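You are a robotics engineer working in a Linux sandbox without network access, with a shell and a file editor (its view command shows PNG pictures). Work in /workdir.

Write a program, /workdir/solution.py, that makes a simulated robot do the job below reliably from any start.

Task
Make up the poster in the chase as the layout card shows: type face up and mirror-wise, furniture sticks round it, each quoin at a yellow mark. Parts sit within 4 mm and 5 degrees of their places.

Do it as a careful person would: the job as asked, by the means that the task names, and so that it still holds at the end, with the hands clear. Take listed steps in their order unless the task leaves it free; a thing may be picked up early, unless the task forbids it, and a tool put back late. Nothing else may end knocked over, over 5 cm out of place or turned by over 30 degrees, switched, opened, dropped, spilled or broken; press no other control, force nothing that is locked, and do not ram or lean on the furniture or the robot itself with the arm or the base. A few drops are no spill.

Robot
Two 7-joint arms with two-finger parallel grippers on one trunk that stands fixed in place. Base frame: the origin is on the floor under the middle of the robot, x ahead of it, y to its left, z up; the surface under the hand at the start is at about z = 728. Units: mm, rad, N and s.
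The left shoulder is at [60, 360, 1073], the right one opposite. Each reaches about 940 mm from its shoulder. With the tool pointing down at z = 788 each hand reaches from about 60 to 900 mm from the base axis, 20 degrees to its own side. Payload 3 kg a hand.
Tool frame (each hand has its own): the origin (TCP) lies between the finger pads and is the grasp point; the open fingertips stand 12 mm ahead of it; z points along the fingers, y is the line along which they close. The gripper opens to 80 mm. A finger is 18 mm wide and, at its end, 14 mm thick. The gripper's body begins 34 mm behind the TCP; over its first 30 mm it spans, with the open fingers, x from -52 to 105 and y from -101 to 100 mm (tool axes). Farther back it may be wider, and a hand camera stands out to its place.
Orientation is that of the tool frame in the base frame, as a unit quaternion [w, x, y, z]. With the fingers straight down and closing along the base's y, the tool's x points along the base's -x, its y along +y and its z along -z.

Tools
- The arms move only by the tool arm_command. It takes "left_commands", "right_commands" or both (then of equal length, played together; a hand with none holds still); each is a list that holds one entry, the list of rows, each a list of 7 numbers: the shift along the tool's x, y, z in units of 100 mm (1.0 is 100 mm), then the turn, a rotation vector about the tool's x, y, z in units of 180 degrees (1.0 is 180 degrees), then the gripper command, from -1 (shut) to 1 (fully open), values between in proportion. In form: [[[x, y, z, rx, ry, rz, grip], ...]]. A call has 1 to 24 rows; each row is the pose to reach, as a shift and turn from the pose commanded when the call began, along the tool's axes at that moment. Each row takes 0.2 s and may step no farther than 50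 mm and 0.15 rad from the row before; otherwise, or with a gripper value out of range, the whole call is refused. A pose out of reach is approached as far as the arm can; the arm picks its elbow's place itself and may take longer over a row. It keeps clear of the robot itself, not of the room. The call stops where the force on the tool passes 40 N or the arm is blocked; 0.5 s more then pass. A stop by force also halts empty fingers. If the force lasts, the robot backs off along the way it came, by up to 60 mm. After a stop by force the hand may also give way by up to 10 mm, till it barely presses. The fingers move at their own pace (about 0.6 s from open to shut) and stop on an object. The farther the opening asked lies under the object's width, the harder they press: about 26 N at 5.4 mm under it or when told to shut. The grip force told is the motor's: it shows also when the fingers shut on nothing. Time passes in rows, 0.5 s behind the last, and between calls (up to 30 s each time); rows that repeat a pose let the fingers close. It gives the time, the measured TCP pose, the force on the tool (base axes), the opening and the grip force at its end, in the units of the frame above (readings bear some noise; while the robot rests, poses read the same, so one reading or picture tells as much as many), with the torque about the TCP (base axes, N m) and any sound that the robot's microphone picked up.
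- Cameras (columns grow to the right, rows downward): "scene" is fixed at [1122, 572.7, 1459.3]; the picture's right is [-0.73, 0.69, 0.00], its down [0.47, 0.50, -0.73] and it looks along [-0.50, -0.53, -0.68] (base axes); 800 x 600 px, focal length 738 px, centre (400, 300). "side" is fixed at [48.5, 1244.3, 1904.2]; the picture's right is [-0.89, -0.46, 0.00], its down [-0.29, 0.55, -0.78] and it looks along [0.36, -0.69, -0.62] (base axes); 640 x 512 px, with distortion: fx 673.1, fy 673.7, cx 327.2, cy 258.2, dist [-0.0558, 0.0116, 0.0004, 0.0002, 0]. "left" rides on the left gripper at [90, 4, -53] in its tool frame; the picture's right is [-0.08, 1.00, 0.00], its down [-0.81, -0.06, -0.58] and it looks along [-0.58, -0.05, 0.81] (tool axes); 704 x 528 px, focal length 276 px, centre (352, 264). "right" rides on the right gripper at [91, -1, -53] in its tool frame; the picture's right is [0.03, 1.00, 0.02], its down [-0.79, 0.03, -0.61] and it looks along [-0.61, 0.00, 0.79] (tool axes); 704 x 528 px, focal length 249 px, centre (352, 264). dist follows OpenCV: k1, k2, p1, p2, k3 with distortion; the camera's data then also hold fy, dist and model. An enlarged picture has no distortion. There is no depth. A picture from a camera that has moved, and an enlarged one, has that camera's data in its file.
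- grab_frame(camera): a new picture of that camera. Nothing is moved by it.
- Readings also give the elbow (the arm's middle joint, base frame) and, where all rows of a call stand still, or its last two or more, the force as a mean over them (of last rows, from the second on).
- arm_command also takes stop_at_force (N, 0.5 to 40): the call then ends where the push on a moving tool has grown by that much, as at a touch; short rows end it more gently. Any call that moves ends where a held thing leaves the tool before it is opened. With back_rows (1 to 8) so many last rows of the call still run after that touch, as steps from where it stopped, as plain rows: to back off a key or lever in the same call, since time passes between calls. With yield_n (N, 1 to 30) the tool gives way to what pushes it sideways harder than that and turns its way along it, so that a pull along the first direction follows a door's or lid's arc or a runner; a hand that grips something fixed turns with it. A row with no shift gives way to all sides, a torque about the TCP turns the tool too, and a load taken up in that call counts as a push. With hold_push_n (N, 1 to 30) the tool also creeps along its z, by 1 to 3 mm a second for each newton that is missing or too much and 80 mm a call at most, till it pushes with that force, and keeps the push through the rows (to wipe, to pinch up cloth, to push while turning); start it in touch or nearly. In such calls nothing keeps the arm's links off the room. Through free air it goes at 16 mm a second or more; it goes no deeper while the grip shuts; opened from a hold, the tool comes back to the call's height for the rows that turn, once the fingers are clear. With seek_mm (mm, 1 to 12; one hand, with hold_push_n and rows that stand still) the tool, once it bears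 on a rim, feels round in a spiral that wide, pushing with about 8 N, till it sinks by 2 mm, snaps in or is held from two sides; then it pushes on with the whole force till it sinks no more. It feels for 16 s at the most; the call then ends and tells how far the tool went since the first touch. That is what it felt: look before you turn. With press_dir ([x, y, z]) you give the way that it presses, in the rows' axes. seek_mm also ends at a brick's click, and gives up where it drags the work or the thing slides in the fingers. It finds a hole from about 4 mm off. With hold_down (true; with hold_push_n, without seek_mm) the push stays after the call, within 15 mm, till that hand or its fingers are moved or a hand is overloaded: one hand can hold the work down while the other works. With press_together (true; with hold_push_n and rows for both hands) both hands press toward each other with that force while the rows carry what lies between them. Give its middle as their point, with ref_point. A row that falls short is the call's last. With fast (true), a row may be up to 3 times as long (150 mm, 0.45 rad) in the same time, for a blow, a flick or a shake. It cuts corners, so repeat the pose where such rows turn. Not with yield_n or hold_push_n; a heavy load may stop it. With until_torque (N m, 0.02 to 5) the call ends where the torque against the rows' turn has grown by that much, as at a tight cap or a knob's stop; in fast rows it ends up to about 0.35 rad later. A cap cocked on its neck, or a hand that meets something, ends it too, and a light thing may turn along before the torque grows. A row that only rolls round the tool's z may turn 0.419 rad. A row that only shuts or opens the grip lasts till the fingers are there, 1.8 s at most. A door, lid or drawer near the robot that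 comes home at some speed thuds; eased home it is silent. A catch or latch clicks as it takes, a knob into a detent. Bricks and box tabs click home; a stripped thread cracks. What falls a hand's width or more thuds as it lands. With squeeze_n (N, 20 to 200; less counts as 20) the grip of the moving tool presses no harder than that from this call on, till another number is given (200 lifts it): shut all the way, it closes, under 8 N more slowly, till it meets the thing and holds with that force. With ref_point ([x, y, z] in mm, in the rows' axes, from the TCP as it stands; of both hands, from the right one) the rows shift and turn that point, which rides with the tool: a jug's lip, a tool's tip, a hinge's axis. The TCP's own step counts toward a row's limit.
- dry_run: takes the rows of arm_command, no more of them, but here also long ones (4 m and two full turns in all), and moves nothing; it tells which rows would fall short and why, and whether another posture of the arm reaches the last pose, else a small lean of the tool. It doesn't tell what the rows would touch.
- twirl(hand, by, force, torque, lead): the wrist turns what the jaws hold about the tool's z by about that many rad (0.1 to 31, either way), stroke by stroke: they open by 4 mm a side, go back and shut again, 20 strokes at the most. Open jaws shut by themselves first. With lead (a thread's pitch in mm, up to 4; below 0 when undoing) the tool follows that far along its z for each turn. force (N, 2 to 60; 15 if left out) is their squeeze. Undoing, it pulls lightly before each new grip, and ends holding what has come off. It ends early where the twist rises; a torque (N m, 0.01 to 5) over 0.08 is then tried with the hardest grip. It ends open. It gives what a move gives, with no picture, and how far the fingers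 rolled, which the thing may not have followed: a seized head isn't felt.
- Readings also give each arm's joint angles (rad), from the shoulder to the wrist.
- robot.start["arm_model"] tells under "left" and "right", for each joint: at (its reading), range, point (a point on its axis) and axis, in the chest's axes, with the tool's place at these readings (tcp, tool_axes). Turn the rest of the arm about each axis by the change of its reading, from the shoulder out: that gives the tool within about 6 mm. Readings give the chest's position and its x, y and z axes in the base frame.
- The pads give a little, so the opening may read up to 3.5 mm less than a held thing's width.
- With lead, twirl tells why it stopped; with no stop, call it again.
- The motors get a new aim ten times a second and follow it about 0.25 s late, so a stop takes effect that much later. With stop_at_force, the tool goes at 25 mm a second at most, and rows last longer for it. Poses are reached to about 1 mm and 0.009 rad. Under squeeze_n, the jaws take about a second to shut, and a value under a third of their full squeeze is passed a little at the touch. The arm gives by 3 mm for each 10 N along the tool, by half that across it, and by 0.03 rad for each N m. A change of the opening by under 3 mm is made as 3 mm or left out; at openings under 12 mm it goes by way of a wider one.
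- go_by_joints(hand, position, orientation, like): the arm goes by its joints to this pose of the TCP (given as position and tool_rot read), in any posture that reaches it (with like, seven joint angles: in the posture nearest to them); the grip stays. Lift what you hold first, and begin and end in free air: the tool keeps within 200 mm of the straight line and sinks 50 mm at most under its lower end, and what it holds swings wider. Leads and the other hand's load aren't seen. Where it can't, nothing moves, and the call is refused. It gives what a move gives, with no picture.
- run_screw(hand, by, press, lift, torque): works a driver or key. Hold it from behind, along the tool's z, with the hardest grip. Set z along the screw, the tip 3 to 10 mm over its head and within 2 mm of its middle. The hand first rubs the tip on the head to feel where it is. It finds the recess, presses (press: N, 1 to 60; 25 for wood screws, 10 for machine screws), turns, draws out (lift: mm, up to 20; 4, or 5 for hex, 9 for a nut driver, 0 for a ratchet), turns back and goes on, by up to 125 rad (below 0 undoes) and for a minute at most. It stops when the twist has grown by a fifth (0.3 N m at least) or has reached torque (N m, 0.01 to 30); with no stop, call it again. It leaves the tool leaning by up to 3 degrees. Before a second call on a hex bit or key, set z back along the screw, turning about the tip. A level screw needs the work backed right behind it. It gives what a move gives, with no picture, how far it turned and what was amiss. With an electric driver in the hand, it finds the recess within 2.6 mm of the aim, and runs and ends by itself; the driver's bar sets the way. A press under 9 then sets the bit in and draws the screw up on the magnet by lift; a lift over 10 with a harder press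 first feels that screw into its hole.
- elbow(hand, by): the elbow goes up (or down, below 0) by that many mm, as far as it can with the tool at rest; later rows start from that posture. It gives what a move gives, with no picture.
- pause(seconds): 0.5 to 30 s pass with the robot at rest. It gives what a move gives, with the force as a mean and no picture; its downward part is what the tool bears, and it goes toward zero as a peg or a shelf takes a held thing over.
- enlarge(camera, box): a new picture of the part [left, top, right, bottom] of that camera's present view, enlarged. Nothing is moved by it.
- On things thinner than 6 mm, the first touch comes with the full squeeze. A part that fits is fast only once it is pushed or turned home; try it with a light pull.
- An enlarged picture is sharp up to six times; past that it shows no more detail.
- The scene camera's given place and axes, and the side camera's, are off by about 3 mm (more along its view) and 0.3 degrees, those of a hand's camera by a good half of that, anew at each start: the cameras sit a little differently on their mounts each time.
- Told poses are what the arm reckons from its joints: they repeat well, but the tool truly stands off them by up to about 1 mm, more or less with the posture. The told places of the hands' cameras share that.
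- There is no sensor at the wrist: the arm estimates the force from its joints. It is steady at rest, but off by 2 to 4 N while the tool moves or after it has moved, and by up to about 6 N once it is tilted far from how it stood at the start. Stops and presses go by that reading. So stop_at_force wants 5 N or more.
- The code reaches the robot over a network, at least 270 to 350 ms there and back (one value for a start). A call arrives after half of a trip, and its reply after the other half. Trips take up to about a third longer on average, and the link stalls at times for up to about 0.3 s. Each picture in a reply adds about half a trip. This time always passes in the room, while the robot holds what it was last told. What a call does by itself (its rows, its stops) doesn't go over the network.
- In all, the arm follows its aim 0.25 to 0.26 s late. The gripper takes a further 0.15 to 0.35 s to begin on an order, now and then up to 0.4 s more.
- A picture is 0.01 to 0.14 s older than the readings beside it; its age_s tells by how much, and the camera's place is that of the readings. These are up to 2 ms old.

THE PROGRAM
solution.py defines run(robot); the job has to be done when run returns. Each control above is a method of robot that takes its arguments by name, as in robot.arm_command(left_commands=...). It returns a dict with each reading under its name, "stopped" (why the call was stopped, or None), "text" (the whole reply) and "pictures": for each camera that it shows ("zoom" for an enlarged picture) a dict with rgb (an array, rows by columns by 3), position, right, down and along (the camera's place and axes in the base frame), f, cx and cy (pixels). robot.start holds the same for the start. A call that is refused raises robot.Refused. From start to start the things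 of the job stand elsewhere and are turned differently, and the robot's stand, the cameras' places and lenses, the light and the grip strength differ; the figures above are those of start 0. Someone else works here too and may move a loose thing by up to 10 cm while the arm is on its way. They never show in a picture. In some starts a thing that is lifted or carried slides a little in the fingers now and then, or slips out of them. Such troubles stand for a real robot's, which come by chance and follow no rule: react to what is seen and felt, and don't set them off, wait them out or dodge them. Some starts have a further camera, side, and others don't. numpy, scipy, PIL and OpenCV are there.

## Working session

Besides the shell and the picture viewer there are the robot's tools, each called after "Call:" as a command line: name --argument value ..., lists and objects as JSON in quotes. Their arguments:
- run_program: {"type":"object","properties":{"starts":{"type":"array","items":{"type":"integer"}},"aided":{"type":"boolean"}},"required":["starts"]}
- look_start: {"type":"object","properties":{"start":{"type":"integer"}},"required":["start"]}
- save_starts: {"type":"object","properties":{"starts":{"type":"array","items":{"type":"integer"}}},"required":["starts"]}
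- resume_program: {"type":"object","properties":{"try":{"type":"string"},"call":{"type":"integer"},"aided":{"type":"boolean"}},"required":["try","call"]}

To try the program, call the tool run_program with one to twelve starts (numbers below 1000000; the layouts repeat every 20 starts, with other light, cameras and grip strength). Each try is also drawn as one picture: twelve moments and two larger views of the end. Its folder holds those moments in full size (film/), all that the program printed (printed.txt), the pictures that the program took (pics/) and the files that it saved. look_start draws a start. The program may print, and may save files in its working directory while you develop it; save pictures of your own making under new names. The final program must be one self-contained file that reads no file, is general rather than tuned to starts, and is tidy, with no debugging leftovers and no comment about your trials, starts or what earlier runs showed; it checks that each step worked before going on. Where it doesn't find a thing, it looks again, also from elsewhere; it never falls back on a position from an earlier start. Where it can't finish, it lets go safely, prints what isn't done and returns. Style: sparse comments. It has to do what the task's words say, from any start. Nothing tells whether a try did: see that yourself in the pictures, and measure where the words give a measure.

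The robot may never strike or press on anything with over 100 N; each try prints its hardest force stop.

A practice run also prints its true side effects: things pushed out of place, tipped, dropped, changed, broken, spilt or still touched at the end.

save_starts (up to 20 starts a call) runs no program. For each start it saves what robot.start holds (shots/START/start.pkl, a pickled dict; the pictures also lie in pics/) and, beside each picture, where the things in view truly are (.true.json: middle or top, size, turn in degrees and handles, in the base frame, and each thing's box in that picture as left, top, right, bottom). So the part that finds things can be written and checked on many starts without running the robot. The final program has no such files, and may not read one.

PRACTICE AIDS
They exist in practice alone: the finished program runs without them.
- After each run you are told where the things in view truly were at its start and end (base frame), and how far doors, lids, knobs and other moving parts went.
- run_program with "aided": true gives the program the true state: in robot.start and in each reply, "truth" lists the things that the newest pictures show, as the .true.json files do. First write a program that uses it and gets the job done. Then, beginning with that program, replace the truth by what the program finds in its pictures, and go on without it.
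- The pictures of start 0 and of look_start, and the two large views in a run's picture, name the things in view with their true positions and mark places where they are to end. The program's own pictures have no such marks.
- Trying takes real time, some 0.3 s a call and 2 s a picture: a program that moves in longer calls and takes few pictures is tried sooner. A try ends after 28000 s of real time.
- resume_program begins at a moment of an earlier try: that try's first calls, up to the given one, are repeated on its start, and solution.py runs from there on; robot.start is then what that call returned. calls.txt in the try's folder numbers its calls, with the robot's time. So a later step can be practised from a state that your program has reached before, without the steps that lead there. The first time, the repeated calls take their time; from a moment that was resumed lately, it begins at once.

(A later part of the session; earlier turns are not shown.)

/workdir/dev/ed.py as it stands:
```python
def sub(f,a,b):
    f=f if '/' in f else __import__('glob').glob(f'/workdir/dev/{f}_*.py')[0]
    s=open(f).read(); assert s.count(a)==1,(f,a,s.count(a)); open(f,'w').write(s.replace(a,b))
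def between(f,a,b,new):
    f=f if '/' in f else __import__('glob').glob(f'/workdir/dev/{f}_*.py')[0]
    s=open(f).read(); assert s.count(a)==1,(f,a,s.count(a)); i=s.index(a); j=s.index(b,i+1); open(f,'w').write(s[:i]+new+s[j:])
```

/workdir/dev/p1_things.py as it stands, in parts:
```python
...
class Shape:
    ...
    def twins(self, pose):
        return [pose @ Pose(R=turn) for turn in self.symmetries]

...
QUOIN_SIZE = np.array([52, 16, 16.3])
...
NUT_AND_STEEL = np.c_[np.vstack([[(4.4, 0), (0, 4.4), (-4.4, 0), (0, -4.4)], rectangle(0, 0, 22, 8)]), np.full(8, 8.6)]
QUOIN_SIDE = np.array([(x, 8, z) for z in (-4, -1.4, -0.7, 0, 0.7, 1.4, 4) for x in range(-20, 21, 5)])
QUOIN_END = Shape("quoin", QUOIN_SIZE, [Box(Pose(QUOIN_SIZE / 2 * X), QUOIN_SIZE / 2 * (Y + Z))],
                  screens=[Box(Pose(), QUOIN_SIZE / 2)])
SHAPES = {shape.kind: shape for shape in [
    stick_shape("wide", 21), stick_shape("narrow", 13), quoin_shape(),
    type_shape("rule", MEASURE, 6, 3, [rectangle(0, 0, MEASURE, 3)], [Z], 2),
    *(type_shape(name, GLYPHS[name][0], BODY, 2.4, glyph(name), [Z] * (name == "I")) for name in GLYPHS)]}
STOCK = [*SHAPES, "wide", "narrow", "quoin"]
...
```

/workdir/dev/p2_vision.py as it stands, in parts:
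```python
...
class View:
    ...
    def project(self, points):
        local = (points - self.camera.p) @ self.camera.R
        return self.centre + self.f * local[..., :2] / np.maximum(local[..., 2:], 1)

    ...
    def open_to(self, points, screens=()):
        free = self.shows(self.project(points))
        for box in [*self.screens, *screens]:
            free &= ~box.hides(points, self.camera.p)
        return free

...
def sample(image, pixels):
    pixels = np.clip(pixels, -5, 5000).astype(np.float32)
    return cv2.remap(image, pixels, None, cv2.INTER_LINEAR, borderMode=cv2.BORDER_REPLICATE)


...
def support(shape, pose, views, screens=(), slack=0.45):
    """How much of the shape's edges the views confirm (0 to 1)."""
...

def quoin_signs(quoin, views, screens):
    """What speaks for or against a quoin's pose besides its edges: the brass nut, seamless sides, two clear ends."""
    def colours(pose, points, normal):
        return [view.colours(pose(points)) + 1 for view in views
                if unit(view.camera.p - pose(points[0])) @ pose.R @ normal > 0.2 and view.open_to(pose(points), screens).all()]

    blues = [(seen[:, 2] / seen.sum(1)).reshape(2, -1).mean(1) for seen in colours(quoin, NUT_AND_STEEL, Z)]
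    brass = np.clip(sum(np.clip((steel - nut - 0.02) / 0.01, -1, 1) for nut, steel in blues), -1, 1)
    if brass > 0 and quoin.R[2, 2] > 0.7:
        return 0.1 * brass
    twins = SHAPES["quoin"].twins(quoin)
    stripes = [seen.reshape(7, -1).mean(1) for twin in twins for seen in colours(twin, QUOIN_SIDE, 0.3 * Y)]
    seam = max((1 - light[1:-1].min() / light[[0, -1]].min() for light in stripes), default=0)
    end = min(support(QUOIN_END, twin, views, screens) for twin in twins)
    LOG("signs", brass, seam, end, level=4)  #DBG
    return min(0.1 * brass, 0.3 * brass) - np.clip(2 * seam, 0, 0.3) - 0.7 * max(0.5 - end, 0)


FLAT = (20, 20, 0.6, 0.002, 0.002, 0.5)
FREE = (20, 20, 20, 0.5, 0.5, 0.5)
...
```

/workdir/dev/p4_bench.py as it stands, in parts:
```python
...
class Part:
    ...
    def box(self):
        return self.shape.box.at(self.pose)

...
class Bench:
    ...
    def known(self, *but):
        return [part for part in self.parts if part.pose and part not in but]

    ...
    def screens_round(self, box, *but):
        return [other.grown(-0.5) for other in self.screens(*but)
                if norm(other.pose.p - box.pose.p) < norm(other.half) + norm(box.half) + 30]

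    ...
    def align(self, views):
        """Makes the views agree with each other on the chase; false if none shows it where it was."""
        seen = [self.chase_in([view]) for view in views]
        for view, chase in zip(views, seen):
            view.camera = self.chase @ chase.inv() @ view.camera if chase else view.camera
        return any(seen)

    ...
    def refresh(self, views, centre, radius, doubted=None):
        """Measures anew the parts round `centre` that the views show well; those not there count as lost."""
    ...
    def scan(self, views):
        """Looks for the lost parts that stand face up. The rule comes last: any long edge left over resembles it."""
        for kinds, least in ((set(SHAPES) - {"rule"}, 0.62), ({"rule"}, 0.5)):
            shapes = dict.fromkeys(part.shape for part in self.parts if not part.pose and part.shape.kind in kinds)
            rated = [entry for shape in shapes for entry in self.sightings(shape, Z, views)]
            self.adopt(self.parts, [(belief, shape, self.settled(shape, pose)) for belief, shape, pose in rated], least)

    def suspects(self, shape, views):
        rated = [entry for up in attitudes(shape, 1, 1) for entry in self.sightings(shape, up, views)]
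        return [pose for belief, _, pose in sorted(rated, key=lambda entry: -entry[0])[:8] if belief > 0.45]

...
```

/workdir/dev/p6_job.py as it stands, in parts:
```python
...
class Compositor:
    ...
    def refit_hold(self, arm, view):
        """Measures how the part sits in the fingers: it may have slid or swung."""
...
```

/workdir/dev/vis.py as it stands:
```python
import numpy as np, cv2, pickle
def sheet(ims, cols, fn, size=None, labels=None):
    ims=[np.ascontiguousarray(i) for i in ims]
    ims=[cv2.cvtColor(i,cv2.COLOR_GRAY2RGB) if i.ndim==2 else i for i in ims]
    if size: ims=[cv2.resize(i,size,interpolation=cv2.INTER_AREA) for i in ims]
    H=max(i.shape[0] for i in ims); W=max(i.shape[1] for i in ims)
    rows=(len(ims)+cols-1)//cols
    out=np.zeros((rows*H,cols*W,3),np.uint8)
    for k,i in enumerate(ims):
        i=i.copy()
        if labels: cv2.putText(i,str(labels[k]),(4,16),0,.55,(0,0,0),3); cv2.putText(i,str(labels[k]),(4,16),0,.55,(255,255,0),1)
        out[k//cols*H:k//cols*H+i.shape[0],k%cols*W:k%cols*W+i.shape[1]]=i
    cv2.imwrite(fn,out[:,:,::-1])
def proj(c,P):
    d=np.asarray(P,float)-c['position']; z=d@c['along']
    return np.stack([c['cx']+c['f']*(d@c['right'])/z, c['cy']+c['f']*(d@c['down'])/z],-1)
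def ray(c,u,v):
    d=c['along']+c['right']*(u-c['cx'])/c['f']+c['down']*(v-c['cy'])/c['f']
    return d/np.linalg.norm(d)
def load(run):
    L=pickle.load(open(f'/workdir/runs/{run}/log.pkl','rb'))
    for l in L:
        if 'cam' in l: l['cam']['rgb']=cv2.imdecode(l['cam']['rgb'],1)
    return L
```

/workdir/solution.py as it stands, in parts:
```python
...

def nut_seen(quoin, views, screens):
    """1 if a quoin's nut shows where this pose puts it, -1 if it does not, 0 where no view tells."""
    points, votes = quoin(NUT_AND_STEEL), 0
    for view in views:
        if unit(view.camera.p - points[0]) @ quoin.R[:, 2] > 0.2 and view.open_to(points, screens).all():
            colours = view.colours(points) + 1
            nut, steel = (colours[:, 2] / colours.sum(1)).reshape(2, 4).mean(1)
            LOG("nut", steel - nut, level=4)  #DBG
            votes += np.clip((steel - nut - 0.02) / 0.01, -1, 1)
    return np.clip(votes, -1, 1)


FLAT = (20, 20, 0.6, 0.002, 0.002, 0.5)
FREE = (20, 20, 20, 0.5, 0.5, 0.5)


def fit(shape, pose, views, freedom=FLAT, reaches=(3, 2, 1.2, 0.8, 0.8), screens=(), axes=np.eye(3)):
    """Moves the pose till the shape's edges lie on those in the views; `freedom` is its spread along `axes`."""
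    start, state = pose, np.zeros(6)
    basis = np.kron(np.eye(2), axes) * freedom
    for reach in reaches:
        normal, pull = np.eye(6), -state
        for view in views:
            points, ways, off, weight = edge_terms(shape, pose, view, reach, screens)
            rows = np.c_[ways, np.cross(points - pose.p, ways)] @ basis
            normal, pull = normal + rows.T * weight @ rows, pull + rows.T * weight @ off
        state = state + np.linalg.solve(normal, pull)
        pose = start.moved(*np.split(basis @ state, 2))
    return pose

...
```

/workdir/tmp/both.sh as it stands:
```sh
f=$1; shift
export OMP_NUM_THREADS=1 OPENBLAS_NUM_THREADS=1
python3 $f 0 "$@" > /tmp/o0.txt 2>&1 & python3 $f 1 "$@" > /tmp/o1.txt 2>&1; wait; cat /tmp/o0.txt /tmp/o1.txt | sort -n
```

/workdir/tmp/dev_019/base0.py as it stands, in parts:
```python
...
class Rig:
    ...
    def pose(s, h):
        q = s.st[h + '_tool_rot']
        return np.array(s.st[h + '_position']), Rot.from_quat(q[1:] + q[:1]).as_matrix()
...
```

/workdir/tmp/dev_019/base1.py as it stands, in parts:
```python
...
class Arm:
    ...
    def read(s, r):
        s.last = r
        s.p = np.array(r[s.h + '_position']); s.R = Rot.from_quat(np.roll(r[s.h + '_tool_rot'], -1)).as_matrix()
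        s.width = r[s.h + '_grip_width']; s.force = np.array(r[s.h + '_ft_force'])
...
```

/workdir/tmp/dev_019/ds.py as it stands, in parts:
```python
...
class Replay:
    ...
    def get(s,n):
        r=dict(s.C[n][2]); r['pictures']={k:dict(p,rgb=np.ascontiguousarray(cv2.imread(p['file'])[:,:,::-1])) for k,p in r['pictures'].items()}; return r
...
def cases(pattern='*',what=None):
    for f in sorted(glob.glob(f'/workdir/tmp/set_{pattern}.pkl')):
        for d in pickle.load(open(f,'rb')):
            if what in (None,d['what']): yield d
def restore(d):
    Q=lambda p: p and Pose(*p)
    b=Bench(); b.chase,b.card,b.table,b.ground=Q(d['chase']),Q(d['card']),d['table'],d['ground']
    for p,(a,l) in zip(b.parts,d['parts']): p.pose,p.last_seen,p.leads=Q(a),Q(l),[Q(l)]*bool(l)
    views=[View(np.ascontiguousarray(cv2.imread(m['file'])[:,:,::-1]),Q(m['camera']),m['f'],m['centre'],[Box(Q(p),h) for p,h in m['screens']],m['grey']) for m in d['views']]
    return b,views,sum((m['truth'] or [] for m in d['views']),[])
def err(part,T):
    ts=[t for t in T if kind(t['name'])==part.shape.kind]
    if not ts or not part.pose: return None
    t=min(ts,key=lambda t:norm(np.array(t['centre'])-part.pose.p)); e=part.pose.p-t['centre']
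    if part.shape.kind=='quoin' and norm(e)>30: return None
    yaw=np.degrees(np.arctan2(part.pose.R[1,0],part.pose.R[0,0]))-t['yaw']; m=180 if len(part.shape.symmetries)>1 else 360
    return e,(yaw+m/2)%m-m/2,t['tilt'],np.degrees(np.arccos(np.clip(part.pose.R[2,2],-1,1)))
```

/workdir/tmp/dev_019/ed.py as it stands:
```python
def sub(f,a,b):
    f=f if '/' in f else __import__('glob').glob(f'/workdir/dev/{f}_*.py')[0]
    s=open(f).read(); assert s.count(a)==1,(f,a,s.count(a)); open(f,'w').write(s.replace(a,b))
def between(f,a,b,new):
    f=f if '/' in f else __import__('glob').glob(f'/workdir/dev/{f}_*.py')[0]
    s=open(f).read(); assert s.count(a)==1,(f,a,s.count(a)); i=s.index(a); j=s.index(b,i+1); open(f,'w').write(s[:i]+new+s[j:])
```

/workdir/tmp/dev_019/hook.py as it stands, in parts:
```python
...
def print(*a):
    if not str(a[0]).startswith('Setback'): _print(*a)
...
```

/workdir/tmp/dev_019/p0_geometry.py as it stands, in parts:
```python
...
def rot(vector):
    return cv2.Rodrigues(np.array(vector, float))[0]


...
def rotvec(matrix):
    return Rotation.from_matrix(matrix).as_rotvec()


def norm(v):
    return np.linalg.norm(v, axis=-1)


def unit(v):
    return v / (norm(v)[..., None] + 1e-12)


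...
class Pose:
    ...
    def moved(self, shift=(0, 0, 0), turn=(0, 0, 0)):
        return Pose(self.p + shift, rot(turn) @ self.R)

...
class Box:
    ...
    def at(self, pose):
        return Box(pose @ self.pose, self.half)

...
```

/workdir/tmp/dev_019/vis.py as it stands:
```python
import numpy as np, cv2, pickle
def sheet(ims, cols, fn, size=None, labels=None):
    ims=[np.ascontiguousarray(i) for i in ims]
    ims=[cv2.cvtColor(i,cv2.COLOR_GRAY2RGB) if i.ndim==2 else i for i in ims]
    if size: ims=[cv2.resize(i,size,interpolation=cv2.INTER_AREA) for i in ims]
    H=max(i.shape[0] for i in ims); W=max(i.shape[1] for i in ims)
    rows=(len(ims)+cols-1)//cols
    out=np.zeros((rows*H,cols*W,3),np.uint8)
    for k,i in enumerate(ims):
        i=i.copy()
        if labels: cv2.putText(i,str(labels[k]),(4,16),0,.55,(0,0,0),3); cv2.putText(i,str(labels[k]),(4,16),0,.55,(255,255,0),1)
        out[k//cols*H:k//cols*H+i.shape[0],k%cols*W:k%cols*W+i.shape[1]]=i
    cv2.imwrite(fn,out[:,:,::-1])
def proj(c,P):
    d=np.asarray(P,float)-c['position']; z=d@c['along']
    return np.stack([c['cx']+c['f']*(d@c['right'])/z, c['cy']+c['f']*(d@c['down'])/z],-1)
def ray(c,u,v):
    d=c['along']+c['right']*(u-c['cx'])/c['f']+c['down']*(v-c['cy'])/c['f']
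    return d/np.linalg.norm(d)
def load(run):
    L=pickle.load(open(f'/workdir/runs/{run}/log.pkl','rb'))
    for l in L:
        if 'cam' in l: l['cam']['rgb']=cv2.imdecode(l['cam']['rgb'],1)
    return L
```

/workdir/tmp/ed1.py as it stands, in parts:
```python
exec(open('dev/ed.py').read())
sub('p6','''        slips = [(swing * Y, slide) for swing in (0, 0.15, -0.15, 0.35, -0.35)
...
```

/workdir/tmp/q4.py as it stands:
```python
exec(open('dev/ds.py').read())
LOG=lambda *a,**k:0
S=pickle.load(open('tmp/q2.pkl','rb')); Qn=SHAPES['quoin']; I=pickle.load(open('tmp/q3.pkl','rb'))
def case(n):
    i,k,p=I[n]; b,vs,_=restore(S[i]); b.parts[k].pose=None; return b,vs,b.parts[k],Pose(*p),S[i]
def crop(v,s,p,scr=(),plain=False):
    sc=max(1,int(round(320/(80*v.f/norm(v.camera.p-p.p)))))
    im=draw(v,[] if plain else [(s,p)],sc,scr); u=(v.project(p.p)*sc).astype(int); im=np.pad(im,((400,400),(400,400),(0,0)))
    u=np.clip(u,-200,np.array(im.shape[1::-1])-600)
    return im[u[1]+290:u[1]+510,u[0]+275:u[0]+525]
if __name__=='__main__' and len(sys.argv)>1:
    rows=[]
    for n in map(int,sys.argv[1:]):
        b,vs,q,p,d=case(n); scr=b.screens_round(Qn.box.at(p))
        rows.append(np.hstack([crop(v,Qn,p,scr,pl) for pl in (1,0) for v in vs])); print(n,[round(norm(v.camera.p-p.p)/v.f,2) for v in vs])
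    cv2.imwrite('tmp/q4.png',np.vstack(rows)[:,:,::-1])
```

```bash
cd /workdir && python3 - <<'E'
exec(open('dev/ed.py').read())
between('p2','def quoin_signs(','FLAT = (','''def nut_seen(quoin, views, screens):
    """1 if a quoin's nut shows where this pose puts it, -1 if it does not, 0 where no view tells."""
    points, votes = quoin(NUT_AND_STEEL), 0
    for view in views:
        if unit(view.camera.p - points[0]) @ quoin.R[:, 2] > 0.2 and view.open_to(points, screens).all():
            colours = view.colours(points) + 1
            nut, steel = (colours[:, 2] / colours.sum(1)).reshape(2, 4).mean(1)
            votes += np.clip((steel - nut - 0.02) / 0.01, -1, 1)
    return np.clip(votes, -1, 1)


def quoin_signs(quoin, views, screens):
    """What speaks for a quoin's pose besides its edges: the nut and, if it has toppled, plain sides and two ends."""
    nut = nut_seen(quoin, views, screens)
    credit, ends, contrasts = min(0.1 * nut, 0.3 * nut), [], [0]
    if quoin.R[2, 2] > 0.7:
        return credit
    for twin in SHAPES["quoin"].twins(quoin):
        ends.append(support(QUOIN_END, twin, views, screens))
        lines = twin(QUOIN_SIDE)
        for view in views:
            if unit(view.camera.p - twin.p) @ twin.R[:, 1] > 0.6:
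                seen = view.open_to(np.vstack(lines), screens).reshape(len(lines), -1).all(1)
                light = sample(view.rgb, view.project(lines)).sum(2)[seen] + 1
                contrasts.extend(1 - light.min(1) / light.max(1))
    return credit - np.clip(np.percentile(contrasts, 75) - 0.15, 0, 0.3) - 0.7 * max(0.5 - min(ends), 0)


''')
sub('p1','''QUOIN_SIDE = np.array([(x, 8, z) for z in (-4, -1.4, -0.7, 0, 0.7, 1.4, 4) for x in range(-20, 21, 5)])''','''QUOIN_SIDE = np.array([[(x, QUOIN_SIZE[1] / 2, z) for z in range(-6, 7)] for x in range(-20, 21, 5)])''')
E
for f in tmp/e?.py tmp/h?.py; do echo "== $f"; head -c 900 $f; done
```

```text
== tmp/e1.py
exec(open('dev/ds.py').read())
def LOG(*a,level=1): pass
B=collections.defaultdict(list); t0=time.time(); k=0
for d in cases(sys.argv[1],'refresh'):
    if d['n']>dict(zip('0134',(423,409,404,497))).get(d['run'][-1] if d['run'][:3]=='009' else '',1e9): continue
    b,V,T=restore(d); before={p:p.pose for p in b.known()}; e0={p:err(p,T) for p in b.known()}
    if len(V)>1 and norm(d['centre']-b.chase([95,70,0]))<150: b.align(V)
    b.refresh(V,d['centre'],d['radius']); k+=1
    for p,q in before.items():
        if p.pose is q: continue
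        e=err(p,T)
        if not p.pose: print(d['run'],d['n'],len(V),p.shape.kind,'LOST; was off',e0[p] and (e0[p][0],np.round(e0[p][1:])))
        else:
            B[p.shape.kind].append(p.belief)
            if p.belief<.74 or e and (norm(e[0])>2.3 or abs(e[1])>2.5): print(d['run'],d['n'],len(V),p.shape.kind,'%.2f'%p.belief,e and e[0],e and np.round(e[== tmp/e2.py
exec(open('dev/ds.py').read())
def LOG(*a,level=1): pass
rng=np.random.default_rng(int(sys.argv[2]))
for d in cases(sys.argv[1]):
    if len(d['views'])<2: continue
    if d['n']>dict(zip('0134',(423,409,404,497))).get(d['run'][-1] if d['run'][:3]=='009' else '',1e9): continue
    b,V,T=restore(d)
    if d['what']=='refresh':
        c=[p for p in b.known() if norm(p.pose.p-d['centre'])<80]
        if not c: continue
        p=c[rng.integers(len(c))]; p.lose(); p.last_seen=p.last_seen.moved([*rng.normal(0,20,2),30],rng.normal()*Z)
    else: p=b.parts[d['part']]
    if norm(p.last_seen.p-b.chase([95,70,0]))<150: b.align(V)
    t0=time.time(); b.scan_tumbled(p,V,.66); e=err(p,T)
    print(d['run'],d['n'],d['what'][:3],p.shape.kind,p.pose and '%.2f'%p.belief,e and e[0],e and np.round(e[1:]),'%.0fs'%(time.time()-t0),flush=True)
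== tmp/e3.py
exec(open('dev/ds.py').read())
def LOG(*a,level=1): 
    if a[1]==K: print(*a)
ims=[];lab=[]
for a in sys.argv[1:]:
    run,n,K=a.split(':')
    d=[d for d in cases(run,'refresh') if d['n']==int(n)][0]
    b,V,T=restore(d); p=min((p for p in b.known() if p.shape.kind==K),key=lambda p:norm(p.pose.p-d['centre']))
    b.refresh(V,d['centre'],d['radius']); q=p.pose or p.last_seen
    ims.append(draw(V[0],[(p.shape,q)],1,b.screens_round(p.shape.box.at(q),p))); lab.append(a)
sheet(ims,2,'tmp/a.png',labels=lab)
== tmp/e4.py
exec(open('dev/ds.py').read())
OUT=[]
def LOG(*a,level=1): OUT.append(a)
class A: pass
E=collections.defaultdict(list)
for d in cases('010*','hold'):
    b,V,T=restore(d); arm=A(); arm.load=Part(d['kind']); arm.pose=Pose(*d['tool']); arm.hold=Pose(*d['hold']); arm.holds=lambda: True
    job=A(); job.bench=b
    p=arm.load; p.pose=arm.pose@arm.hold; e0=err(p,T); h0=arm.hold
    try: Compositor.refit_hold(job,arm,V[0])
    except Setback as s: print(d['run'],d['n'],s); continue
    p.pose=arm.pose@arm.hold; e1=err(p,T)
    if e1:
        a,c=e0[0]@arm.pose.R,e1[0]@arm.pose.R
        E[d['kind'] if p.shape.long else 'other'].append((a,c))
        if d['kind']=='rule' or norm(c)>2 or norm(a)>2: print(d['run'],d['n'],d['kind'],'before',a,'after',c,OUT[-1][0],OUT[-1][1],np.round([e0[3],e1[3],e1[2]],1))
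for k,v in E.items(): print(k,len(v),np.sqrt((np.array(v)**2).mean(0)).ravel())
== tmp/e5.py
exec(open('dev/ds.py').read())
def LOG(*a,level=1): pass
ims=[];lab=[]
S=SHAPES['rule']
for d in cases('010*'):
    if d['what']=='hold' and d['kind']=='rule':
        b,V,T=restore(d); t=[t for t in T if 'rule' in t['name']][0]; q=tpose(t); tool=Pose(*d['tool'])
        q=Pose(q.p,(tool@Pose(*d['hold'])).R)
        q=fit(S,q,V,(1,1,1,.01,.01,.01),(1.5,1,.8,.8))
        v=V[0]
        for e in (1,-1):
            sgn=np.sign(tool.R[:,0]@q.R[:,0])*e
            c=v.project(q([sgn*64,0,6])); r=70 if e>0 else 30
            sc=130/r
            im=draw(v,[(S,q)],sc); c=(c*sc).astype(int); im=np.pad(im,((130,130),(130,130),(0,0)))[c[1]:c[1]+260,c[0]:c[0]+260]
            ims.append(im); lab.append(d['run'][-1]+' %.2f'%support(S,q,V))
sheet(ims,4,'tmp/a.png',size=(390,390),labels=lab)
== tmp/e6.py
exec(open('dev/ds.py').read())
def LOG(*a,level=1): pass
class A: pass
rng=np.random.default_rng(0)
R=collections.defaultdict(list); BL=collections.defaultdict(list)
for d in cases(sys.argv[1] if len(sys.argv)>1 else '*'):
    if d['run'][:3]=='009' and d['n']>400: continue
    if d['what']=='hold' and SHAPES[d['kind']].long:
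        b,V,T=restore(d)
        for sh in (0,-4,4,7):
            arm=A(); arm.load=p=Part(d['kind']); arm.pose=Pose(*d['tool']); arm.hold=Pose(*d['hold']).moved(sh*X); arm.holds=lambda: True
            job=A(); job.bench=b
            try: Compositor.refit_hold(job,arm,V[0])
            except Setback as s: print(d['run'],d['n'],s); continue
            p.pose=arm.pose@arm.hold; e=err(p,T); x=e[0]@p.pose.R[:,0]; R['hold',d['kind']].append(x)
            if abs(x)>2.5: print(d['run'],d['n'],'hold',d['kind'],sh,x.round(1))
    if d['what']=='refresh':
        b,V,T== tmp/e7.py
exec(open('dev/ds.py').read())
ims=[]
for d in cases('016_start15','hold'):
    if d['kind']!='rule' or d['n'] not in (202,207): continue
    b,V,T=restore(d); v=V[0]; tool=Pose(*d['tool']); s=SHAPES['rule']
    if d['n']==202: h0=Pose(*d['hold'])
    print(d['n'],tool.inv()(v.camera.p))
    for sw,sl in ((0,0*Z),(-.24,5.7*Z-(d['n']>202)*6*X)):
        g=tool@Pose(h0.p+sl,rot(sw*Y)@h0.R)
        p=fit(s,g,[v],IN_HAND,(3,3,2,1.2,.8,.8),axes=tool.R)
        print(sw,support(s,g,[v]),support(s,p,[v]),(tool.inv()@p).p-h0.p,rotvec((tool.inv()@p).R@h0.R.T))
        ims.append(draw(v,[(s,p)],1.3))
cv2.imwrite('tmp/a.png',np.vstack([np.hstack(ims[:2]),np.hstack(ims[2:])])[:,:,::-1])
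== tmp/e8.py
exec(open('dev/ds.py').read())
if sys.argv[1]=='old': exec(open('tmp/p6_old.py').read())
def LOG(*a,level=1): pass
import types
rng=np.random.default_rng(0); bad=0; N=0; t0=time.time()
for d in cases('*','hold'):
    if d['run']=='016_start15' and 202<d['n']<235: continue
    long=SHAPES[d['kind']].long
    if rng.random()>(1 if d['kind']=='rule' else .45 if long else .16): continue
    b,V,T=restore(d); tool=Pose(*d['tool']); h0=Pose(*d['hold']); res=[]
    for sl,sw in ((0*Z,0),(-3.5*Z,0),(rng.normal(0,3)*X-2*Z,rng.normal(0,.12))):
        arm=types.SimpleNamespace(load=Part(d['kind']),pose=tool,hold=Pose(sl+8*Z,rot(sw*Y))@Pose(-8*Z)@(res[0] if res else h0),holds=lambda:True)
        try: Compositor.refit_hold(None,arm,V[0])
        except Setback: print('unseen')
        res.append(arm.hold)
    df=lambda a,b: np.abs(SHAPES[d['kind']].box.at(a).corners()-SHAPES[d['kind']].box.at(b).co== tmp/ev.py
exec(open('dev/ds.py').read())
S=forme([['T','N','I','R','P'],['star','E','L','A','S']])
for d in sorted(glob.glob('runs/'+sys.argv[1]+'_*')):
    C,L,end=pickle.load(open(d+'/log.pkl','rb')); ch=Pose(*end['chase']); E=[]
    for t in C[-1][2]['truth']:
        p=Part(kind(t['name'])); p.pose=tpose(t)
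        e=min((*p.off(ch@s.place),s.name) for s in S if s.shape is p.shape); E.append((*e,min(t['tilt'],180-t['tilt']) if p.shape.kind in('wide','narrow') else t['tilt']))
    w=max(E); ch_=[s.split()[1][:4]+':'+s.split("'")[1].split()[-1] for lv,n,s in L if s.startswith('CHORE') and s.split()[1] not in('fill','inspect')]
    print(d[5:],len(C),len(E),'worst %.1f %s, %.1f deg, tilt %d'%(w[0],w[2],57.3*max(e[1] for e in E),max(e[3] for e in E)),L[-1][2][:40],' '.join(ch_)[:200])
== tmp/h1.py
exec(open('dev/ds.py').read())
class A(Arm):
    def __init__(s,name): s.name=name; s.side=1 if name=='left' else -1; s.shoulder=np.array([60,360*s.side,1073]); s.home=tool_pose([620, 490 * s.side, 1000], 0)
ARMS=[A('left'),A('right')]
if __name__=='__main__':
  rng=np.random.default_rng(1)
  for i,d in enumerate(cases('*','refresh')):
    if i%25: continue
    b,V,T=restore(d)
    ps=[p for p in b.known() if p.shape.long and not b.in_chase(p.pose)]
    if not ps: continue
    p=ps[rng.integers(len(ps))]; p.pose=b.settled(p.shape,p.pose@Pose(R=rot(rng.choice([-1,1])*np.pi/2*X))); t0=time.time()
    pl=plan_handover(b,ARMS,p)
    if not pl: print(d['run'],d['n'],p.shape.kind,None,'%.1f'%(time.time()-t0)); continue
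    g,f,pose,t,s=pl; out=[]
    for arm,tool in ((g,pose@f.tool),(t,pose@s.tool)):
        way=[tool,tool@Pose(-45*Z),tool.moved([0,180*arm.side,90]),arm.home]
        ps=np.arr== tmp/h2.py
__name__='x'; exec(open('tmp/h1.py').read())
LINES=[['T','N','I','R','P'],['star','E','L','A','S']]
d=next(cases('010_start6','refresh')); b,V,T=restore(d)
job=Compositor.__new__(Compositor); job.bench=b; job.arms=ARMS; job.slots=forme(LINES)
def slide(part,goal,arm,path,press):
    low=arm.boxes(path[0],0,0)[0].corners()[:,2].min()-b.chase.p[2]; way=unit(goal.p-part.pose.p)
    print(' %s %.2f z%.0f'%('draw' if press else 'push',yaw_and_lean(path[0])[1]@np.cross(Z,way),low),end=' |')
job.slide=slide; done=[]
for s in job.slots:
    p=[p for p in b.parts if p.shape is s.shape and p not in done][0]; done.append(p); print(s.name,end=': ')
    for off in ((5,0),(9,0),(13,0),(0,-5),(0,-9),(0,-13)):
        p.pose=b.chase@s.packed.moved([*off,0])
        if clearance([p.box],b.standing(p))<-.5: continue
        print(off,end='')
        try: job.nudge(s)
        except Setback: print(' NONE',== tmp/h3.py
__name__='x'; exec(open('tmp/h1.py').read())
job,views,ns=replay('014_start10',44)
b=Bench(); B=job.bench; Q=lambda p: p and Pose(p.p,p.R)
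b.chase,b.card,b.table,b.ground=Q(B.chase),Q(B.card),B.table,B.ground
for p,q in zip(b.parts,B.parts): p.pose=Q(q.pose)
pickle.dump(dict(chase=(b.chase.p,b.chase.R),card=(b.card.p,b.card.R),table=b.table,ground=b.ground,parts=[(p.pose and (p.pose.p,p.pose.R),None) for p in b.parts],views=[]),open('tmp/b10.pkl','wb'))
p=min(b.known(),key=lambda p:norm(p.pose.p[:2]-[734,-128])); print(b.card.inv()(p.box.corners()).round())
print(plan_aside(b,ARMS,p),plan_freeing(b,ARMS,p))
ob=b.obstacles(p)
for cost,g in grasps(p):
    t=p.pose@g.approach
    if standoff(ARMS[0].boxes(t,g.width+5,1.2),ob,-t.R[:,2])<0: print(round(cost),g.tool.p,yaw_and_lean(t)[1],[np.round(a.posture(t),2) for a in ARMS])
== tmp/h4.py
__name__='x'; exec(open('tmp/h1.py').read())
b,_,_=restore(pickle.load(open('tmp/b10.pkl','rb')))
print('card',b.card.p,b.card.yaw,'chase',b.chase.p,b.chase.yaw,b.table)
for q in b.known(): print(q.shape.kind,q.pose.p.round(),round(np.degrees(q.pose.yaw)))
p=min(b.known(),key=lambda p:norm(p.pose.p[:2]-[734,-128])); print(b.card.inv()(p.box.corners()).round())
ob=b.obstacles(p)
for cost,g in grasps(p):
    t=p.pose@g.approach
    if standoff(ARMS[0].boxes(t,g.width+5,1.2),ob,-t.R[:,2])<0: print(round(cost),g.tool.p,yaw_and_lean(t)[1],[np.round(a.posture(t),2) for a in ARMS])
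im=np.full((1000,800,3),255,np.uint8)
def dr(box,c):
    h=cv2.convexHull(np.c_[400-box.corners()[:,1]*.8,1000-box.corners()[:,0]*.9].astype(np.int32)); cv2.polylines(im,[h],True,c,1)
for o in b.standing(): dr(o,(0,0,0))
dr(p.box,(0,0,255))
cv2.imwrite('tmp/a.png',im[:700])
== tmp/h5.py
__name__='x'; exec(open('tmp/h1.py').read())
out={}
ims=[]
for s in range(20):
    st=pickle.load(open(f'shots/{s}/start.pkl','rb')); T=truth(s)
    table=np.median([t['centre'][2]-SHAPES[kind(t['name'])].size[2]/2 for t in T])
    V=[View(np.ascontiguousarray(p['rgb']),camera_pose(p),p['f'],[p['cx']-.5,p['cy']-.5]) for k,p in st['pictures'].items()]
    V=[View(cv2.resize(v.rgb,None,fx=2,fy=2),v.camera,2*v.f,2*v.centre+.5) for v in V]
    sc,card=max((find_marked(CARD,CARD_MARKS,v,[table],(20,20,4,.01,.01,.5)) for v in V),key=lambda e:e[0])
    sh,chase=max((find_marked(CHASE,MARKS,v,[table+6],(20,20,4,.002,.002,.5)) for v in V),key=lambda e:e[0])
    b=Bench(); b.table=table; b.card=card if sc>.3 else None; b.chase=chase if sh>.3 else None
    for t in T:
        p=next(p for p in b.parts if p.shape.kind==kind(t['name']) and not p.pose); p.pose=tpose(t,table)
    near=[(p.shape.kind,ro
```

```bash
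cd /workdir && time bash tmp/both.sh tmp/q5.py 3 5 16 20 27 41 45 61 63 66 79 85 35 75 | tr -s ' '; python3 tmp/q1.py x | sed 's/np.float64//g'
```

```text
3 table [0 1 0] true 0.85 top 0.85 err 0.2 ok | phantom 0.35 [183. 26. 8.] [ 0. -0. -1.]
5 table [ 0 0 -1] true 0.77 top 0.77 err 0.1 ok | phantom 0.56 [129. -40. 62.] [0. 0.6 0.8]
16 table [ 0 0 -1] true 0.66 top 0.66 err 0.1 ok NOT ADOPTED | phantom 0.31 [46. 3. 36.] [-0.1 0.6 0.8]
20 chase [0 1 0] true 0.75 top 0.75 err 0.3 flip NOT ADOPTED | phantom 0.23 [183. 26. 8.] [-0. 1. 0.]
27 table [ 0 0 -1] true 0.76 top 0.76 err 0.2 WRONG NOT ADOPTED | phantom 0.14 [135. 8. 9.] [ 0. 0. -1.]
35 chase [ 0 -1 0] true 0.80 top 0.80 err 0.6 ok | phantom 0.13 [151. -22. 47.] [ 1. 0. -0.]
41 table [ 0 -1 0] true 0.99 top 0.99 err 0.7 ok | phantom 0.46 [183. 25. 8.] [-0. -0. 1.]
45 table [ 0 0 -1] true 0.79 top 0.79 err 0.4 ok | phantom 0.16 [183. 25. 9.] [ 0. -1. 0.]
61 table [ 0 -1 0] true 0.95 top 0.95 err 0.2 ok | phantom 0.61 [62. 91. 60.] [ 0.9 -0.4 0.3]
63 chase [0 1 0] true 0.90 top 0.90 err 0.2 ok | phantom 0.39 [50. 29. 55.] [-1. -0.1 0.1]
66 chase [ 0 -1 0] true 0.78 top 0.78 err 0.9 flip | phantom 0.61 [67. 19. 51.] [-0.9 0.3 0.1]
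75 table [ 0 0 -1] true 0.79 top 0.79 err 0.1 ok | phantom 0.50 [150. -1. 40.] [-0. -0.7 0.8]
79 table [0 1 0] true 0.98 top 0.98 err 0.5 ok | phantom 0.50 [132. 6. 27.] [ 0. -0.3 1. ]
85 chase [0 1 0] true 0.89 top 0.89 err 0.3 flip | phantom 0.45 [56. 8. 8.] [-0. 0. -1.]
65 [502.44 109.84 732.78]
  0.97 [502.44 109.84 732.78] [ 0. -1. -0.] [(0.77), (0.84), (0.85)] [0.0, 1.0, 0.0]
  0.87 [502.44 109.84 732.78] [-0. -1.  0.] [(0.77), (0.85), (0.85)] [0.0, 0.0, 0.0]
  0.44 [502.49 109.84 732.87] [-0.  0. -1.] [(0.45), (0.5), (0.51)] [0.0, 0.0, 0.0]
  0.23 [503.56 106.22 738.46] [ 0.07 -1.   -0.01] [(0.4), (0.12), (0.78)] [0.0, 0.4, 0.0]
  0.18 [593.98  32.39 739.21] [ 0.   -1.    0.01] [(0.76), (0.47), (0.76)] [0.0, 0.0, 0.0]
113 [458.06  67.03 733.11]
  0.89 [458.06  67.03 733.11] [0. 1. 0.] [(0.82), (0.86), (0.84)] [0.0, 0.0, 0.0]
  0.81 [502.28 109.74 733.15] [-0. -1.  0.] [(0.74), (0.77), (0.81)] [0.0, 0.0, 0.0]
  0.58 [458.06  67.03 733.11] [ 0. -1. -0.] [(0.82), (0.84), (0.83)] [0.0, -1.0, -1.0]
  0.47 [458.1   67.04 733.06] [-0. -0. -1.] [(0.48), (0.55), (0.53)] [0.0, 0.0, 0.0]
  0.25 [503.09 105.62 732.97] [-0. -1.  0.] [(0.48), (0.53), (0.59)] [0.0, 0.0, 0.0]
real	3m51.397s
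user	7m29.505s
sys	0m0.203s
```

```bash
cd /workdir && python3 - <<'E'
exec(open('dev/ed.py').read())
between('p2','def quoin_signs(','FLAT = (','''def quoin_signs(quoin, views, screens):
    """What speaks for a quoin's pose besides its edges: the nut and, if it has toppled, two ends and a plain side."""
    nut = nut_seen(quoin, views, screens)
    credit, contrasts = min(0.1 * nut, 0.3 * nut), [0]
    if quoin.R[2, 2] > 0.99:
        return credit
    twins = SHAPES["quoin"].twins(quoin)
    end = min(support(QUOIN_END, twin, views, screens) for twin in twins)
    for lines, view in itertools.product([twin(QUOIN_SIDE) for twin in twins if twin.R[2, 1] > 0.7], views):
        seen = view.open_to(np.vstack(lines), screens).reshape(len(lines), -1).all(1)
        light = sample(view.rgb, view.project(lines)).sum(2)[seen] + 1
        contrasts.extend(1 - light.min(1) / light.max(1))
    mottled, on_end = np.clip(np.percentile(contrasts, 75) - 0.12, 0, 0.3), abs(quoin.R[2, 0]) > 0.8
    return credit - 0.7 * max(0.5 - end, 0) - mottled - 0.12 * on_end


''')
E
cat > tmp/q8.py <<'E'
# close views: refresh from the kinematic pose, also from a wrong attitude; sweeps: suspects
__name__='x'; exec(open('tmp/q4.py').read())
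cv2.setNumThreads(1); k=int(sys.argv[1]); rng=np.random.default_rng(k)
def att(p,t): return 'ok' if any(np.trace(p.R@o.R.T)>2.8 for o in Qn.twins(t)) else 'flip' if abs(p.R[2,2]-t.R[2,2])<.3 else 'WRONG'
for n in [n for n in range(len(I)) if S[I[n][0]]['what']=='close'][k::2]:
    b,vs,q,p,d=case(n); o=[]
    ups=[p@Pose(R=rot(j*np.pi/2*X)) for j in range(4)]
    for g in ups:
        q.pose=g.moved([*rng.normal(0,2,2),0]); b.refresh(vs,q.pose.p,1,q)
        o.append('%2d:'%round(g.R[2,2])+('%.2f %.1f %s'%(q.belief,norm(q.pose.p-p.p),att(q.pose,p)) if q.pose else 'lost'))
    print(n,' | '.join(o))
for i,d in list(enumerate(S))[k::2]:
    if d['what']!='sweep': continue
    b,vs,_=restore(d); qs=[q for q in b.parts if q.shape is Qn]; P=[q.pose for q in qs]
    for q in qs: q.pose=None
    b.scan(vs); su=b.suspects(Qn,vs)
    print(100+i,'sweep',[q.pose and q.pose.p for q in qs],[(p.p[:2].round().tolist(),[j for j,s in enumerate(su) if norm(s.p-p.p)<15][:1]) for p in P],len(su))
E
time bash tmp/both.sh tmp/q8.py; cat tmp/e1.py | tail -4; ls tmp/set_*
```

```text
0  0:0.95 0.1 ok | -1:0.91 0.1 ok |  0:0.91 0.2 ok |  1:lost
2  0:0.82 0.2 ok | -1:lost |  0:0.82 0.2 flip |  1:lost
4 -1:0.93 0.1 ok |  0:0.89 0.2 ok |  1:lost |  0:0.90 0.2 ok
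6  0:0.75 0.6 ok | -1:0.70 0.9 ok |  0:lost |  1:lost
8  0:lost | -1:lost |  0:lost |  1:lost
11  0:0.90 0.0 ok |  1:lost |  0:0.90 0.0 flip | -1:0.86 0.1 ok
13  0:0.71 0.6 ok | -1:lost |  0:0.78 0.5 flip |  1:lost
15 -1:lost |  0:0.87 0.2 ok |  1:lost |  0:lost
17  0:0.90 0.0 ok | -1:0.86 0.1 flip |  0:0.90 0.0 flip |  1:lost
19  0:0.89 0.1 ok | -1:0.85 0.2 flip |  0:0.89 0.2 flip |  1:lost
22  0:0.68 0.5 ok |  1:lost |  0:lost | -1:lost
24  0:0.90 0.0 ok |  1:lost |  0:0.90 0.0 flip | -1:0.86 0.1 ok
26 -1:0.93 0.1 ok |  0:0.89 0.2 ok |  1:lost |  0:0.89 0.2 ok
28 -1:0.91 0.0 ok |  0:0.88 0.2 ok |  1:lost |  0:0.88 0.2 ok
30  0:0.90 0.0 ok |  1:lost |  0:0.90 0.0 flip | -1:0.86 0.1 ok
32  0:0.90 0.6 ok | -1:0.86 0.7 flip |  0:0.90 0.6 flip |  1:lost
34  0:0.89 0.1 ok |  1:lost |  0:0.85 0.1 flip | -1:0.85 0.2 flip
37  0:0.76 0.2 ok | -1:0.73 0.4 flip |  0:0.77 0.2 flip |  1:lost
40  0:0.90 1.1 ok |  1:lost |  0:0.90 1.1 flip | -1:lost
42  0:0.91 0.6 ok |  1:lost |  0:0.91 0.6 flip | -1:0.87 0.7 ok
44 -1:0.91 0.1 ok |  0:0.87 0.2 ok |  1:lost |  0:0.87 0.2 ok
46 -1:0.93 0.1 ok |  0:lost |  1:lost |  0:0.89 0.2 ok
48  0:0.71 0.6 ok | -1:lost |  0:lost |  1:lost
50  0:0.91 0.6 ok | -1:0.87 0.7 flip |  0:0.91 0.6 flip |  1:lost
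52  0:0.91 0.0 ok | -1:lost |  0:0.91 0.0 flip |  1:lost
54  0:0.90 0.7 ok |  1:lost |  0:0.90 0.7 flip | -1:0.86 0.7 ok
56 -1:0.86 0.0 ok |  0:0.84 0.2 ok |  1:lost |  0:0.84 0.2 ok
58  0:0.91 0.0 ok | -1:0.86 0.2 flip |  0:0.90 0.1 flip |  1:lost
60  0:0.87 0.0 ok |  1:lost |  0:0.83 0.1 ok | -1:0.83 0.2 ok
62  0:0.90 0.1 ok | -1:0.82 0.2 flip |  0:0.86 0.1 flip |  1:lost
65  0:0.86 0.2 ok |  1:lost |  0:0.86 0.1 flip | -1:0.82 0.3 ok
68  0:0.87 0.6 ok | -1:lost |  0:0.83 0.6 flip |  1:lost
70  0:0.90 0.6 ok |  1:lost |  0:0.90 0.6 flip | -1:0.86 0.7 ok
72 -1:0.84 0.3 ok |  0:0.81 0.3 ok |  1:lost |  0:0.80 0.3 ok
74 -1:0.93 0.1 ok |  0:lost |  1:lost |  0:0.89 0.2 ok
76  0:lost | -1:lost |  0:lost |  1:lost
78  0:0.91 0.6 ok | -1:lost |  0:0.91 0.6 flip |  1:lost
80  0:0.89 0.0 ok | -1:0.85 0.2 flip |  0:0.89 0.1 flip |  1:lost
83  0:0.78 0.1 ok | -1:lost |  0:0.79 0.2 flip |  1:lost
108 sweep [None, None] [([438.0, 2.0], [2]), ([420.0, 243.0], [0])] 6
109 sweep [None, None] [([438.0, 2.0], [0]), ([420.0, 243.0], [])] 2
121 sweep [None, None] [([480.0, 239.0], [0]), ([500.0, 160.0], [])] 6
122 sweep [None, None] [([480.0, 239.0], []), ([500.0, 160.0], [])] 0
138 sweep [None, None] [([541.0, -42.0], [2]), ([499.0, 79.0], [0])] 4
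139 sweep [None, None] [([541.0, -42.0], [0]), ([499.0, 79.0], [1])] 4
158 sweep [None, None] [([420.0, 79.0], [4]), ([417.0, 199.0], [0])] 6
159 sweep [None, None] [([420.0, 79.0], [0]), ([417.0, 199.0], [])] 2
170 sweep [None, None] [([521.0, 201.0], [0]), ([720.0, 60.0], [2])] 6
171 sweep [None, None] [([521.0, 201.0], []), ([720.0, 60.0], [0])] 2
190 sweep [None, None] [([522.0, 240.0], [0]), ([418.0, 61.0], [2])] 6
191 sweep [None, None] [([522.0, 240.0], []), ([418.0, 61.0], [0])] 2
            B[p.shape.kind].append(p.belief)
            if p.belief<.74 or e and (norm(e[0])>2.3 or abs(e[1])>2.5): print(d['run'],d['n'],len(V),p.shape.kind,'%.2f'%p.belief,e and e[0],e and np.round(e[1:]))
for n,v in B.items(): print(n,len(v),np.percentile(v,[0,5,50]))
print((time.time()-t0)/k)
tmp/set_009_start0.pkl
tmp/set_009_start1.pkl
tmp/set_009_start3.pkl
tmp/set_009_start4.pkl
tmp/set_010_start1.pkl
tmp/set_010_start4.pkl
tmp/set_010_start5.pkl
tmp/set_010_start6.pkl
tmp/set_010_start7.pkl
tmp/set_010_start8.pkl
tmp/set_012_start6.pkl
tmp/set_016_start15.pkl
tmp/set_016_start32.pkl
tmp/set_016_start34.pkl
real	0m40.119s
user	1m14.335s
sys	0m0.722s
```

```bash
cd /workdir && cat > tmp/q9.py <<'E'
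__name__='x'; exec(open('tmp/q4.py').read())
rng=np.random.default_rng(3); ims=[]
for n in [n for n in range(len(I)) if S[I[n][0]]['what']=='close']:
    b,vs,q,p,d=case(n); o=[]
    for j in range(6):
        q.pose=p.moved([*rng.normal(0,1,2),0]); b.refresh(vs,q.pose.p,1)
        o.append(q.belief if q.pose else 0)
    if min(o)<.76:
        print(n,np.array(o)); ims+=[crop(vs[0],Qn,p,b.screens_round(Qn.box.at(p),q))]
cv2.imwrite('tmp/q4.png',np.hstack(ims[:6])[:,:,::-1])
E
sed -i 's/320\/(80/250\/(80/' tmp/q4.py; python3 tmp/q9.py
```

```text
2 [0.69 0.74 0.69 0.74 0.82 0.72]
6 [0.73 0.76 0.76 0.77 0.77 0.76]
8 [0.63 0.63 0.63 0.63 0.63 0.63]
13 [0.81 0.69 0.7  0.81 0.84 0.86]
22 [0.68 0.68 0.68 0.68 0.68 0.68]
48 [0.7  0.7  0.7  0.7  0.71 0.73]
76 [0.66 0.66 0.66 0.67 0.66 0.65]
```

View /workdir/tmp/q4.png

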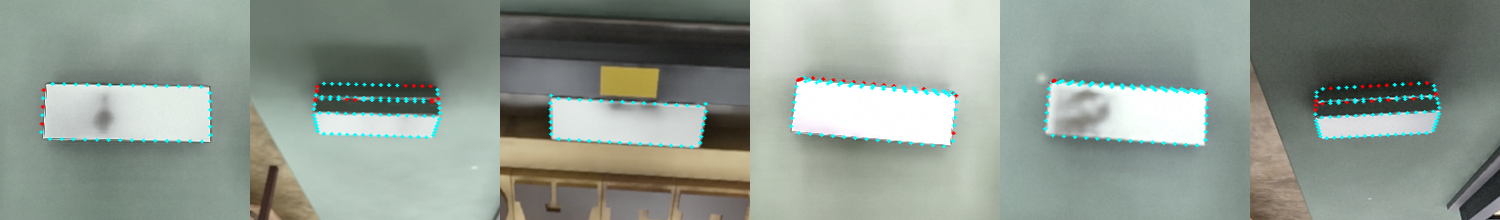

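```bash
cd /workdir && python3 - <<'E'
exec(open('dev/ed.py').read())
between('p2','def quoin_signs(','FLAT = (','''def streak(lines, view, screens):
    """The contrast that the view shows on most of these lines of points."""
    seen = view.open_to(np.vstack(lines), screens).reshape(len(lines), -1).all(1)
    light = sample(view.rgb, view.project(lines)).sum(2)[seen] + 1
    return np.percentile(1 - light.min(1) / light.max(1), 25) if seen.mean() > 0.5 else 0


def quoin_signs(quoin, views, screens):
    """What speaks for a quoin's pose besides its edges: the nut and, if it has toppled, two ends and a plain side."""
    nut = nut_seen(quoin, views, screens)
    credit, twins = min(0.1 * nut, 0.3 * nut), SHAPES["quoin"].twins(quoin)
    if quoin.R[2, 2] > 0.99:
        return credit
    end = min(support(QUOIN_END, twin, views, screens) for twin in twins)
    seam = max(streak(twin(QUOIN_SIDE), view, screens) if twin.R[2, 1] > 0.7 else 0 for twin in twins for view in views)
    return credit - 0.7 * max(0.5 - end, 0) - np.clip(seam - 0.12, 0, 0.3) - 0.12 * (abs(quoin.R[2, 0]) > 0.8)


''')
E
python3 tmp/q9.py; bash tmp/both.sh tmp/q5.py 3 5 16 27 41 61 63 66 85 75 | tr -s ' '
```

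```text
2 [0.73 0.79 0.74 0.79 0.87 0.76]
6 [0.73 0.76 0.76 0.77 0.77 0.76]
13 [0.81 0.69 0.7  0.81 0.84 0.86]
48 [0.7  0.7  0.7  0.7  0.71 0.73]
3 table [0 1 0] true 0.85 top 0.85 err 0.2 ok | phantom 0.35 [183. 26. 8.] [ 0. -0. -1.]
5 table [ 0 0 -1] true 0.77 top 0.77 err 0.1 ok | phantom 0.31 [124. -40. 62.] [-0. 0.8 0.6]
16 table [ 0 0 -1] true 0.79 top 0.79 err 0.1 ok | phantom 0.16 [-28. 3. 18.] [-0. 0.1 1. ]
27 table [ 0 0 -1] true 0.76 top 0.76 err 0.2 ok NOT ADOPTED | phantom 0.14 [135. 8. 9.] [ 0. 0. -1.]
41 table [ 0 -1 0] true 0.99 top 0.99 err 0.7 ok | phantom 0.46 [183. 25. 8.] [-0. -0. 1.]
61 table [ 0 -1 0] true 0.95 top 0.95 err 0.2 ok | phantom 0.57 [94. 73. 63.] [ 0.7 -0.7 0.2]
63 chase [0 1 0] true 0.90 top 0.90 err 0.2 ok | phantom 0.26 [184. 26. 7.] [-0. -1. 0.]
66 chase [ 0 -1 0] true 0.78 top 0.78 err 0.9 flip | phantom 0.36 [63. 18. 46.] [-1. -0.2 -0.1]
75 table [ 0 0 -1] true 0.79 top 0.79 err 0.1 ok | phantom 0.23 [150. -1. 40.] [-0. -0.7 0.8]
85 chase [0 1 0] true 0.89 top 0.89 err 0.3 flip | phantom 0.45 [56. 8. 8.] [-0. 0. -1.]
```

```bash
cd /workdir && cat > tmp/q10.py <<'E'
# regression on upright quoins: refresh and hold, old (0) and new (1) code
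exec(open('dev/ds.py').read())
import types
if sys.argv[1]=='0':
    for f in sorted(glob.glob('tmp/bak33/p*.py')): exec(open(f).read())
OUT=[]
def LOG(*a,level=1): OUT.append(a)
cv2.setNumThreads(1); B=[];E=[];H=[]
for d in cases('*'):
    if d['n']>dict(zip('0134',(423,409,404,497))).get(d['run'][-1] if d['run'][:3]=='009' else '',1e9): continue
    if d['what']=='refresh':
        if not any(k=='quoin' and p[0] and norm(p[0][0]-d['centre'])<d['radius']+26 for k,p in zip(STOCK,d['parts'])): continue
        b,V,T=restore(d)
        if len(V)>1 and norm(d['centre']-b.chase([95,70,0]))<150: b.align(V)
        for p in b.known():
            q=p.pose
            if p.shape.kind!='quoin' or norm(q.p-d['centre'])>d['radius']+26: continue
            kn=b.known; b.known=lambda *but,kn=kn,f=[0]: ([p],f.append(1))[0] if len(f)==1 else kn(*but)
            b.refresh(V,d['centre'],d['radius']); b.known=kn
            if p.pose is q: continue
            if not p.pose: print(sys.argv[1],d['run'],d['n'],'lost'); p.pose=q; continue
            B.append(p.belief); e=err(p,T)
            if e: E.append([norm(e[0][:2]),abs(e[1])])
    elif d['what']=='hold' and d['kind']=='quoin':
        b,V,T=restore(d); tool=Pose(*d['tool']); h0=Pose(*d['hold']); o=[]
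        for sl,sw in ((0*Z,0),(-3.5*Z,0),(5*X,0),(-5*X,.1)):
            arm=types.SimpleNamespace(load=Part('quoin'),pose=tool,span=16,hold=Pose(sl+8*Z,rot(sw*Y))@Pose(-8*Z)@h0,holds=lambda:True)
            try: Compositor.refit_hold(None,arm,V[0])
            except Setback: print('unseen')
            H.append([float(OUT[-1][0].split()[1]),norm(arm.hold.p-h0.p),57*norm(rotvec(arm.hold.R@h0.R.T))])
k=sys.argv[1]
print(k,'belief',len(B),np.percentile(B,[0,5,25,50])); print(k,'err',np.percentile(E,[50,90,100],axis=0).T.ravel())
print(k,'hold',len(H),np.percentile(H,[0,50,90,100],axis=0).T.ravel())
E
time bash tmp/both.sh tmp/q10.py
```

```text
0 010_start8 427 lost
0 belief 91 [0.81 0.88 0.93 0.96]
0 err [0.88 1.5  2.09 0.34 0.62 1.03]
0 hold 60 [0.77 0.91 0.93 0.94 0.38 1.48 2.15 3.09 0.08 0.42 1.02 3.45]
1 010_start8 427 lost
1 belief 91 [0.85 0.92 0.96 0.99]
1 err [0.9  1.51 1.99 0.3  0.57 0.86]
1 hold 60 [0.76 0.89 0.91 0.92 0.31 1.61 2.22 3.1  0.03 0.51 0.92 1.35]
real	0m22.719s
user	0m43.596s
sys	0m0.635s
```

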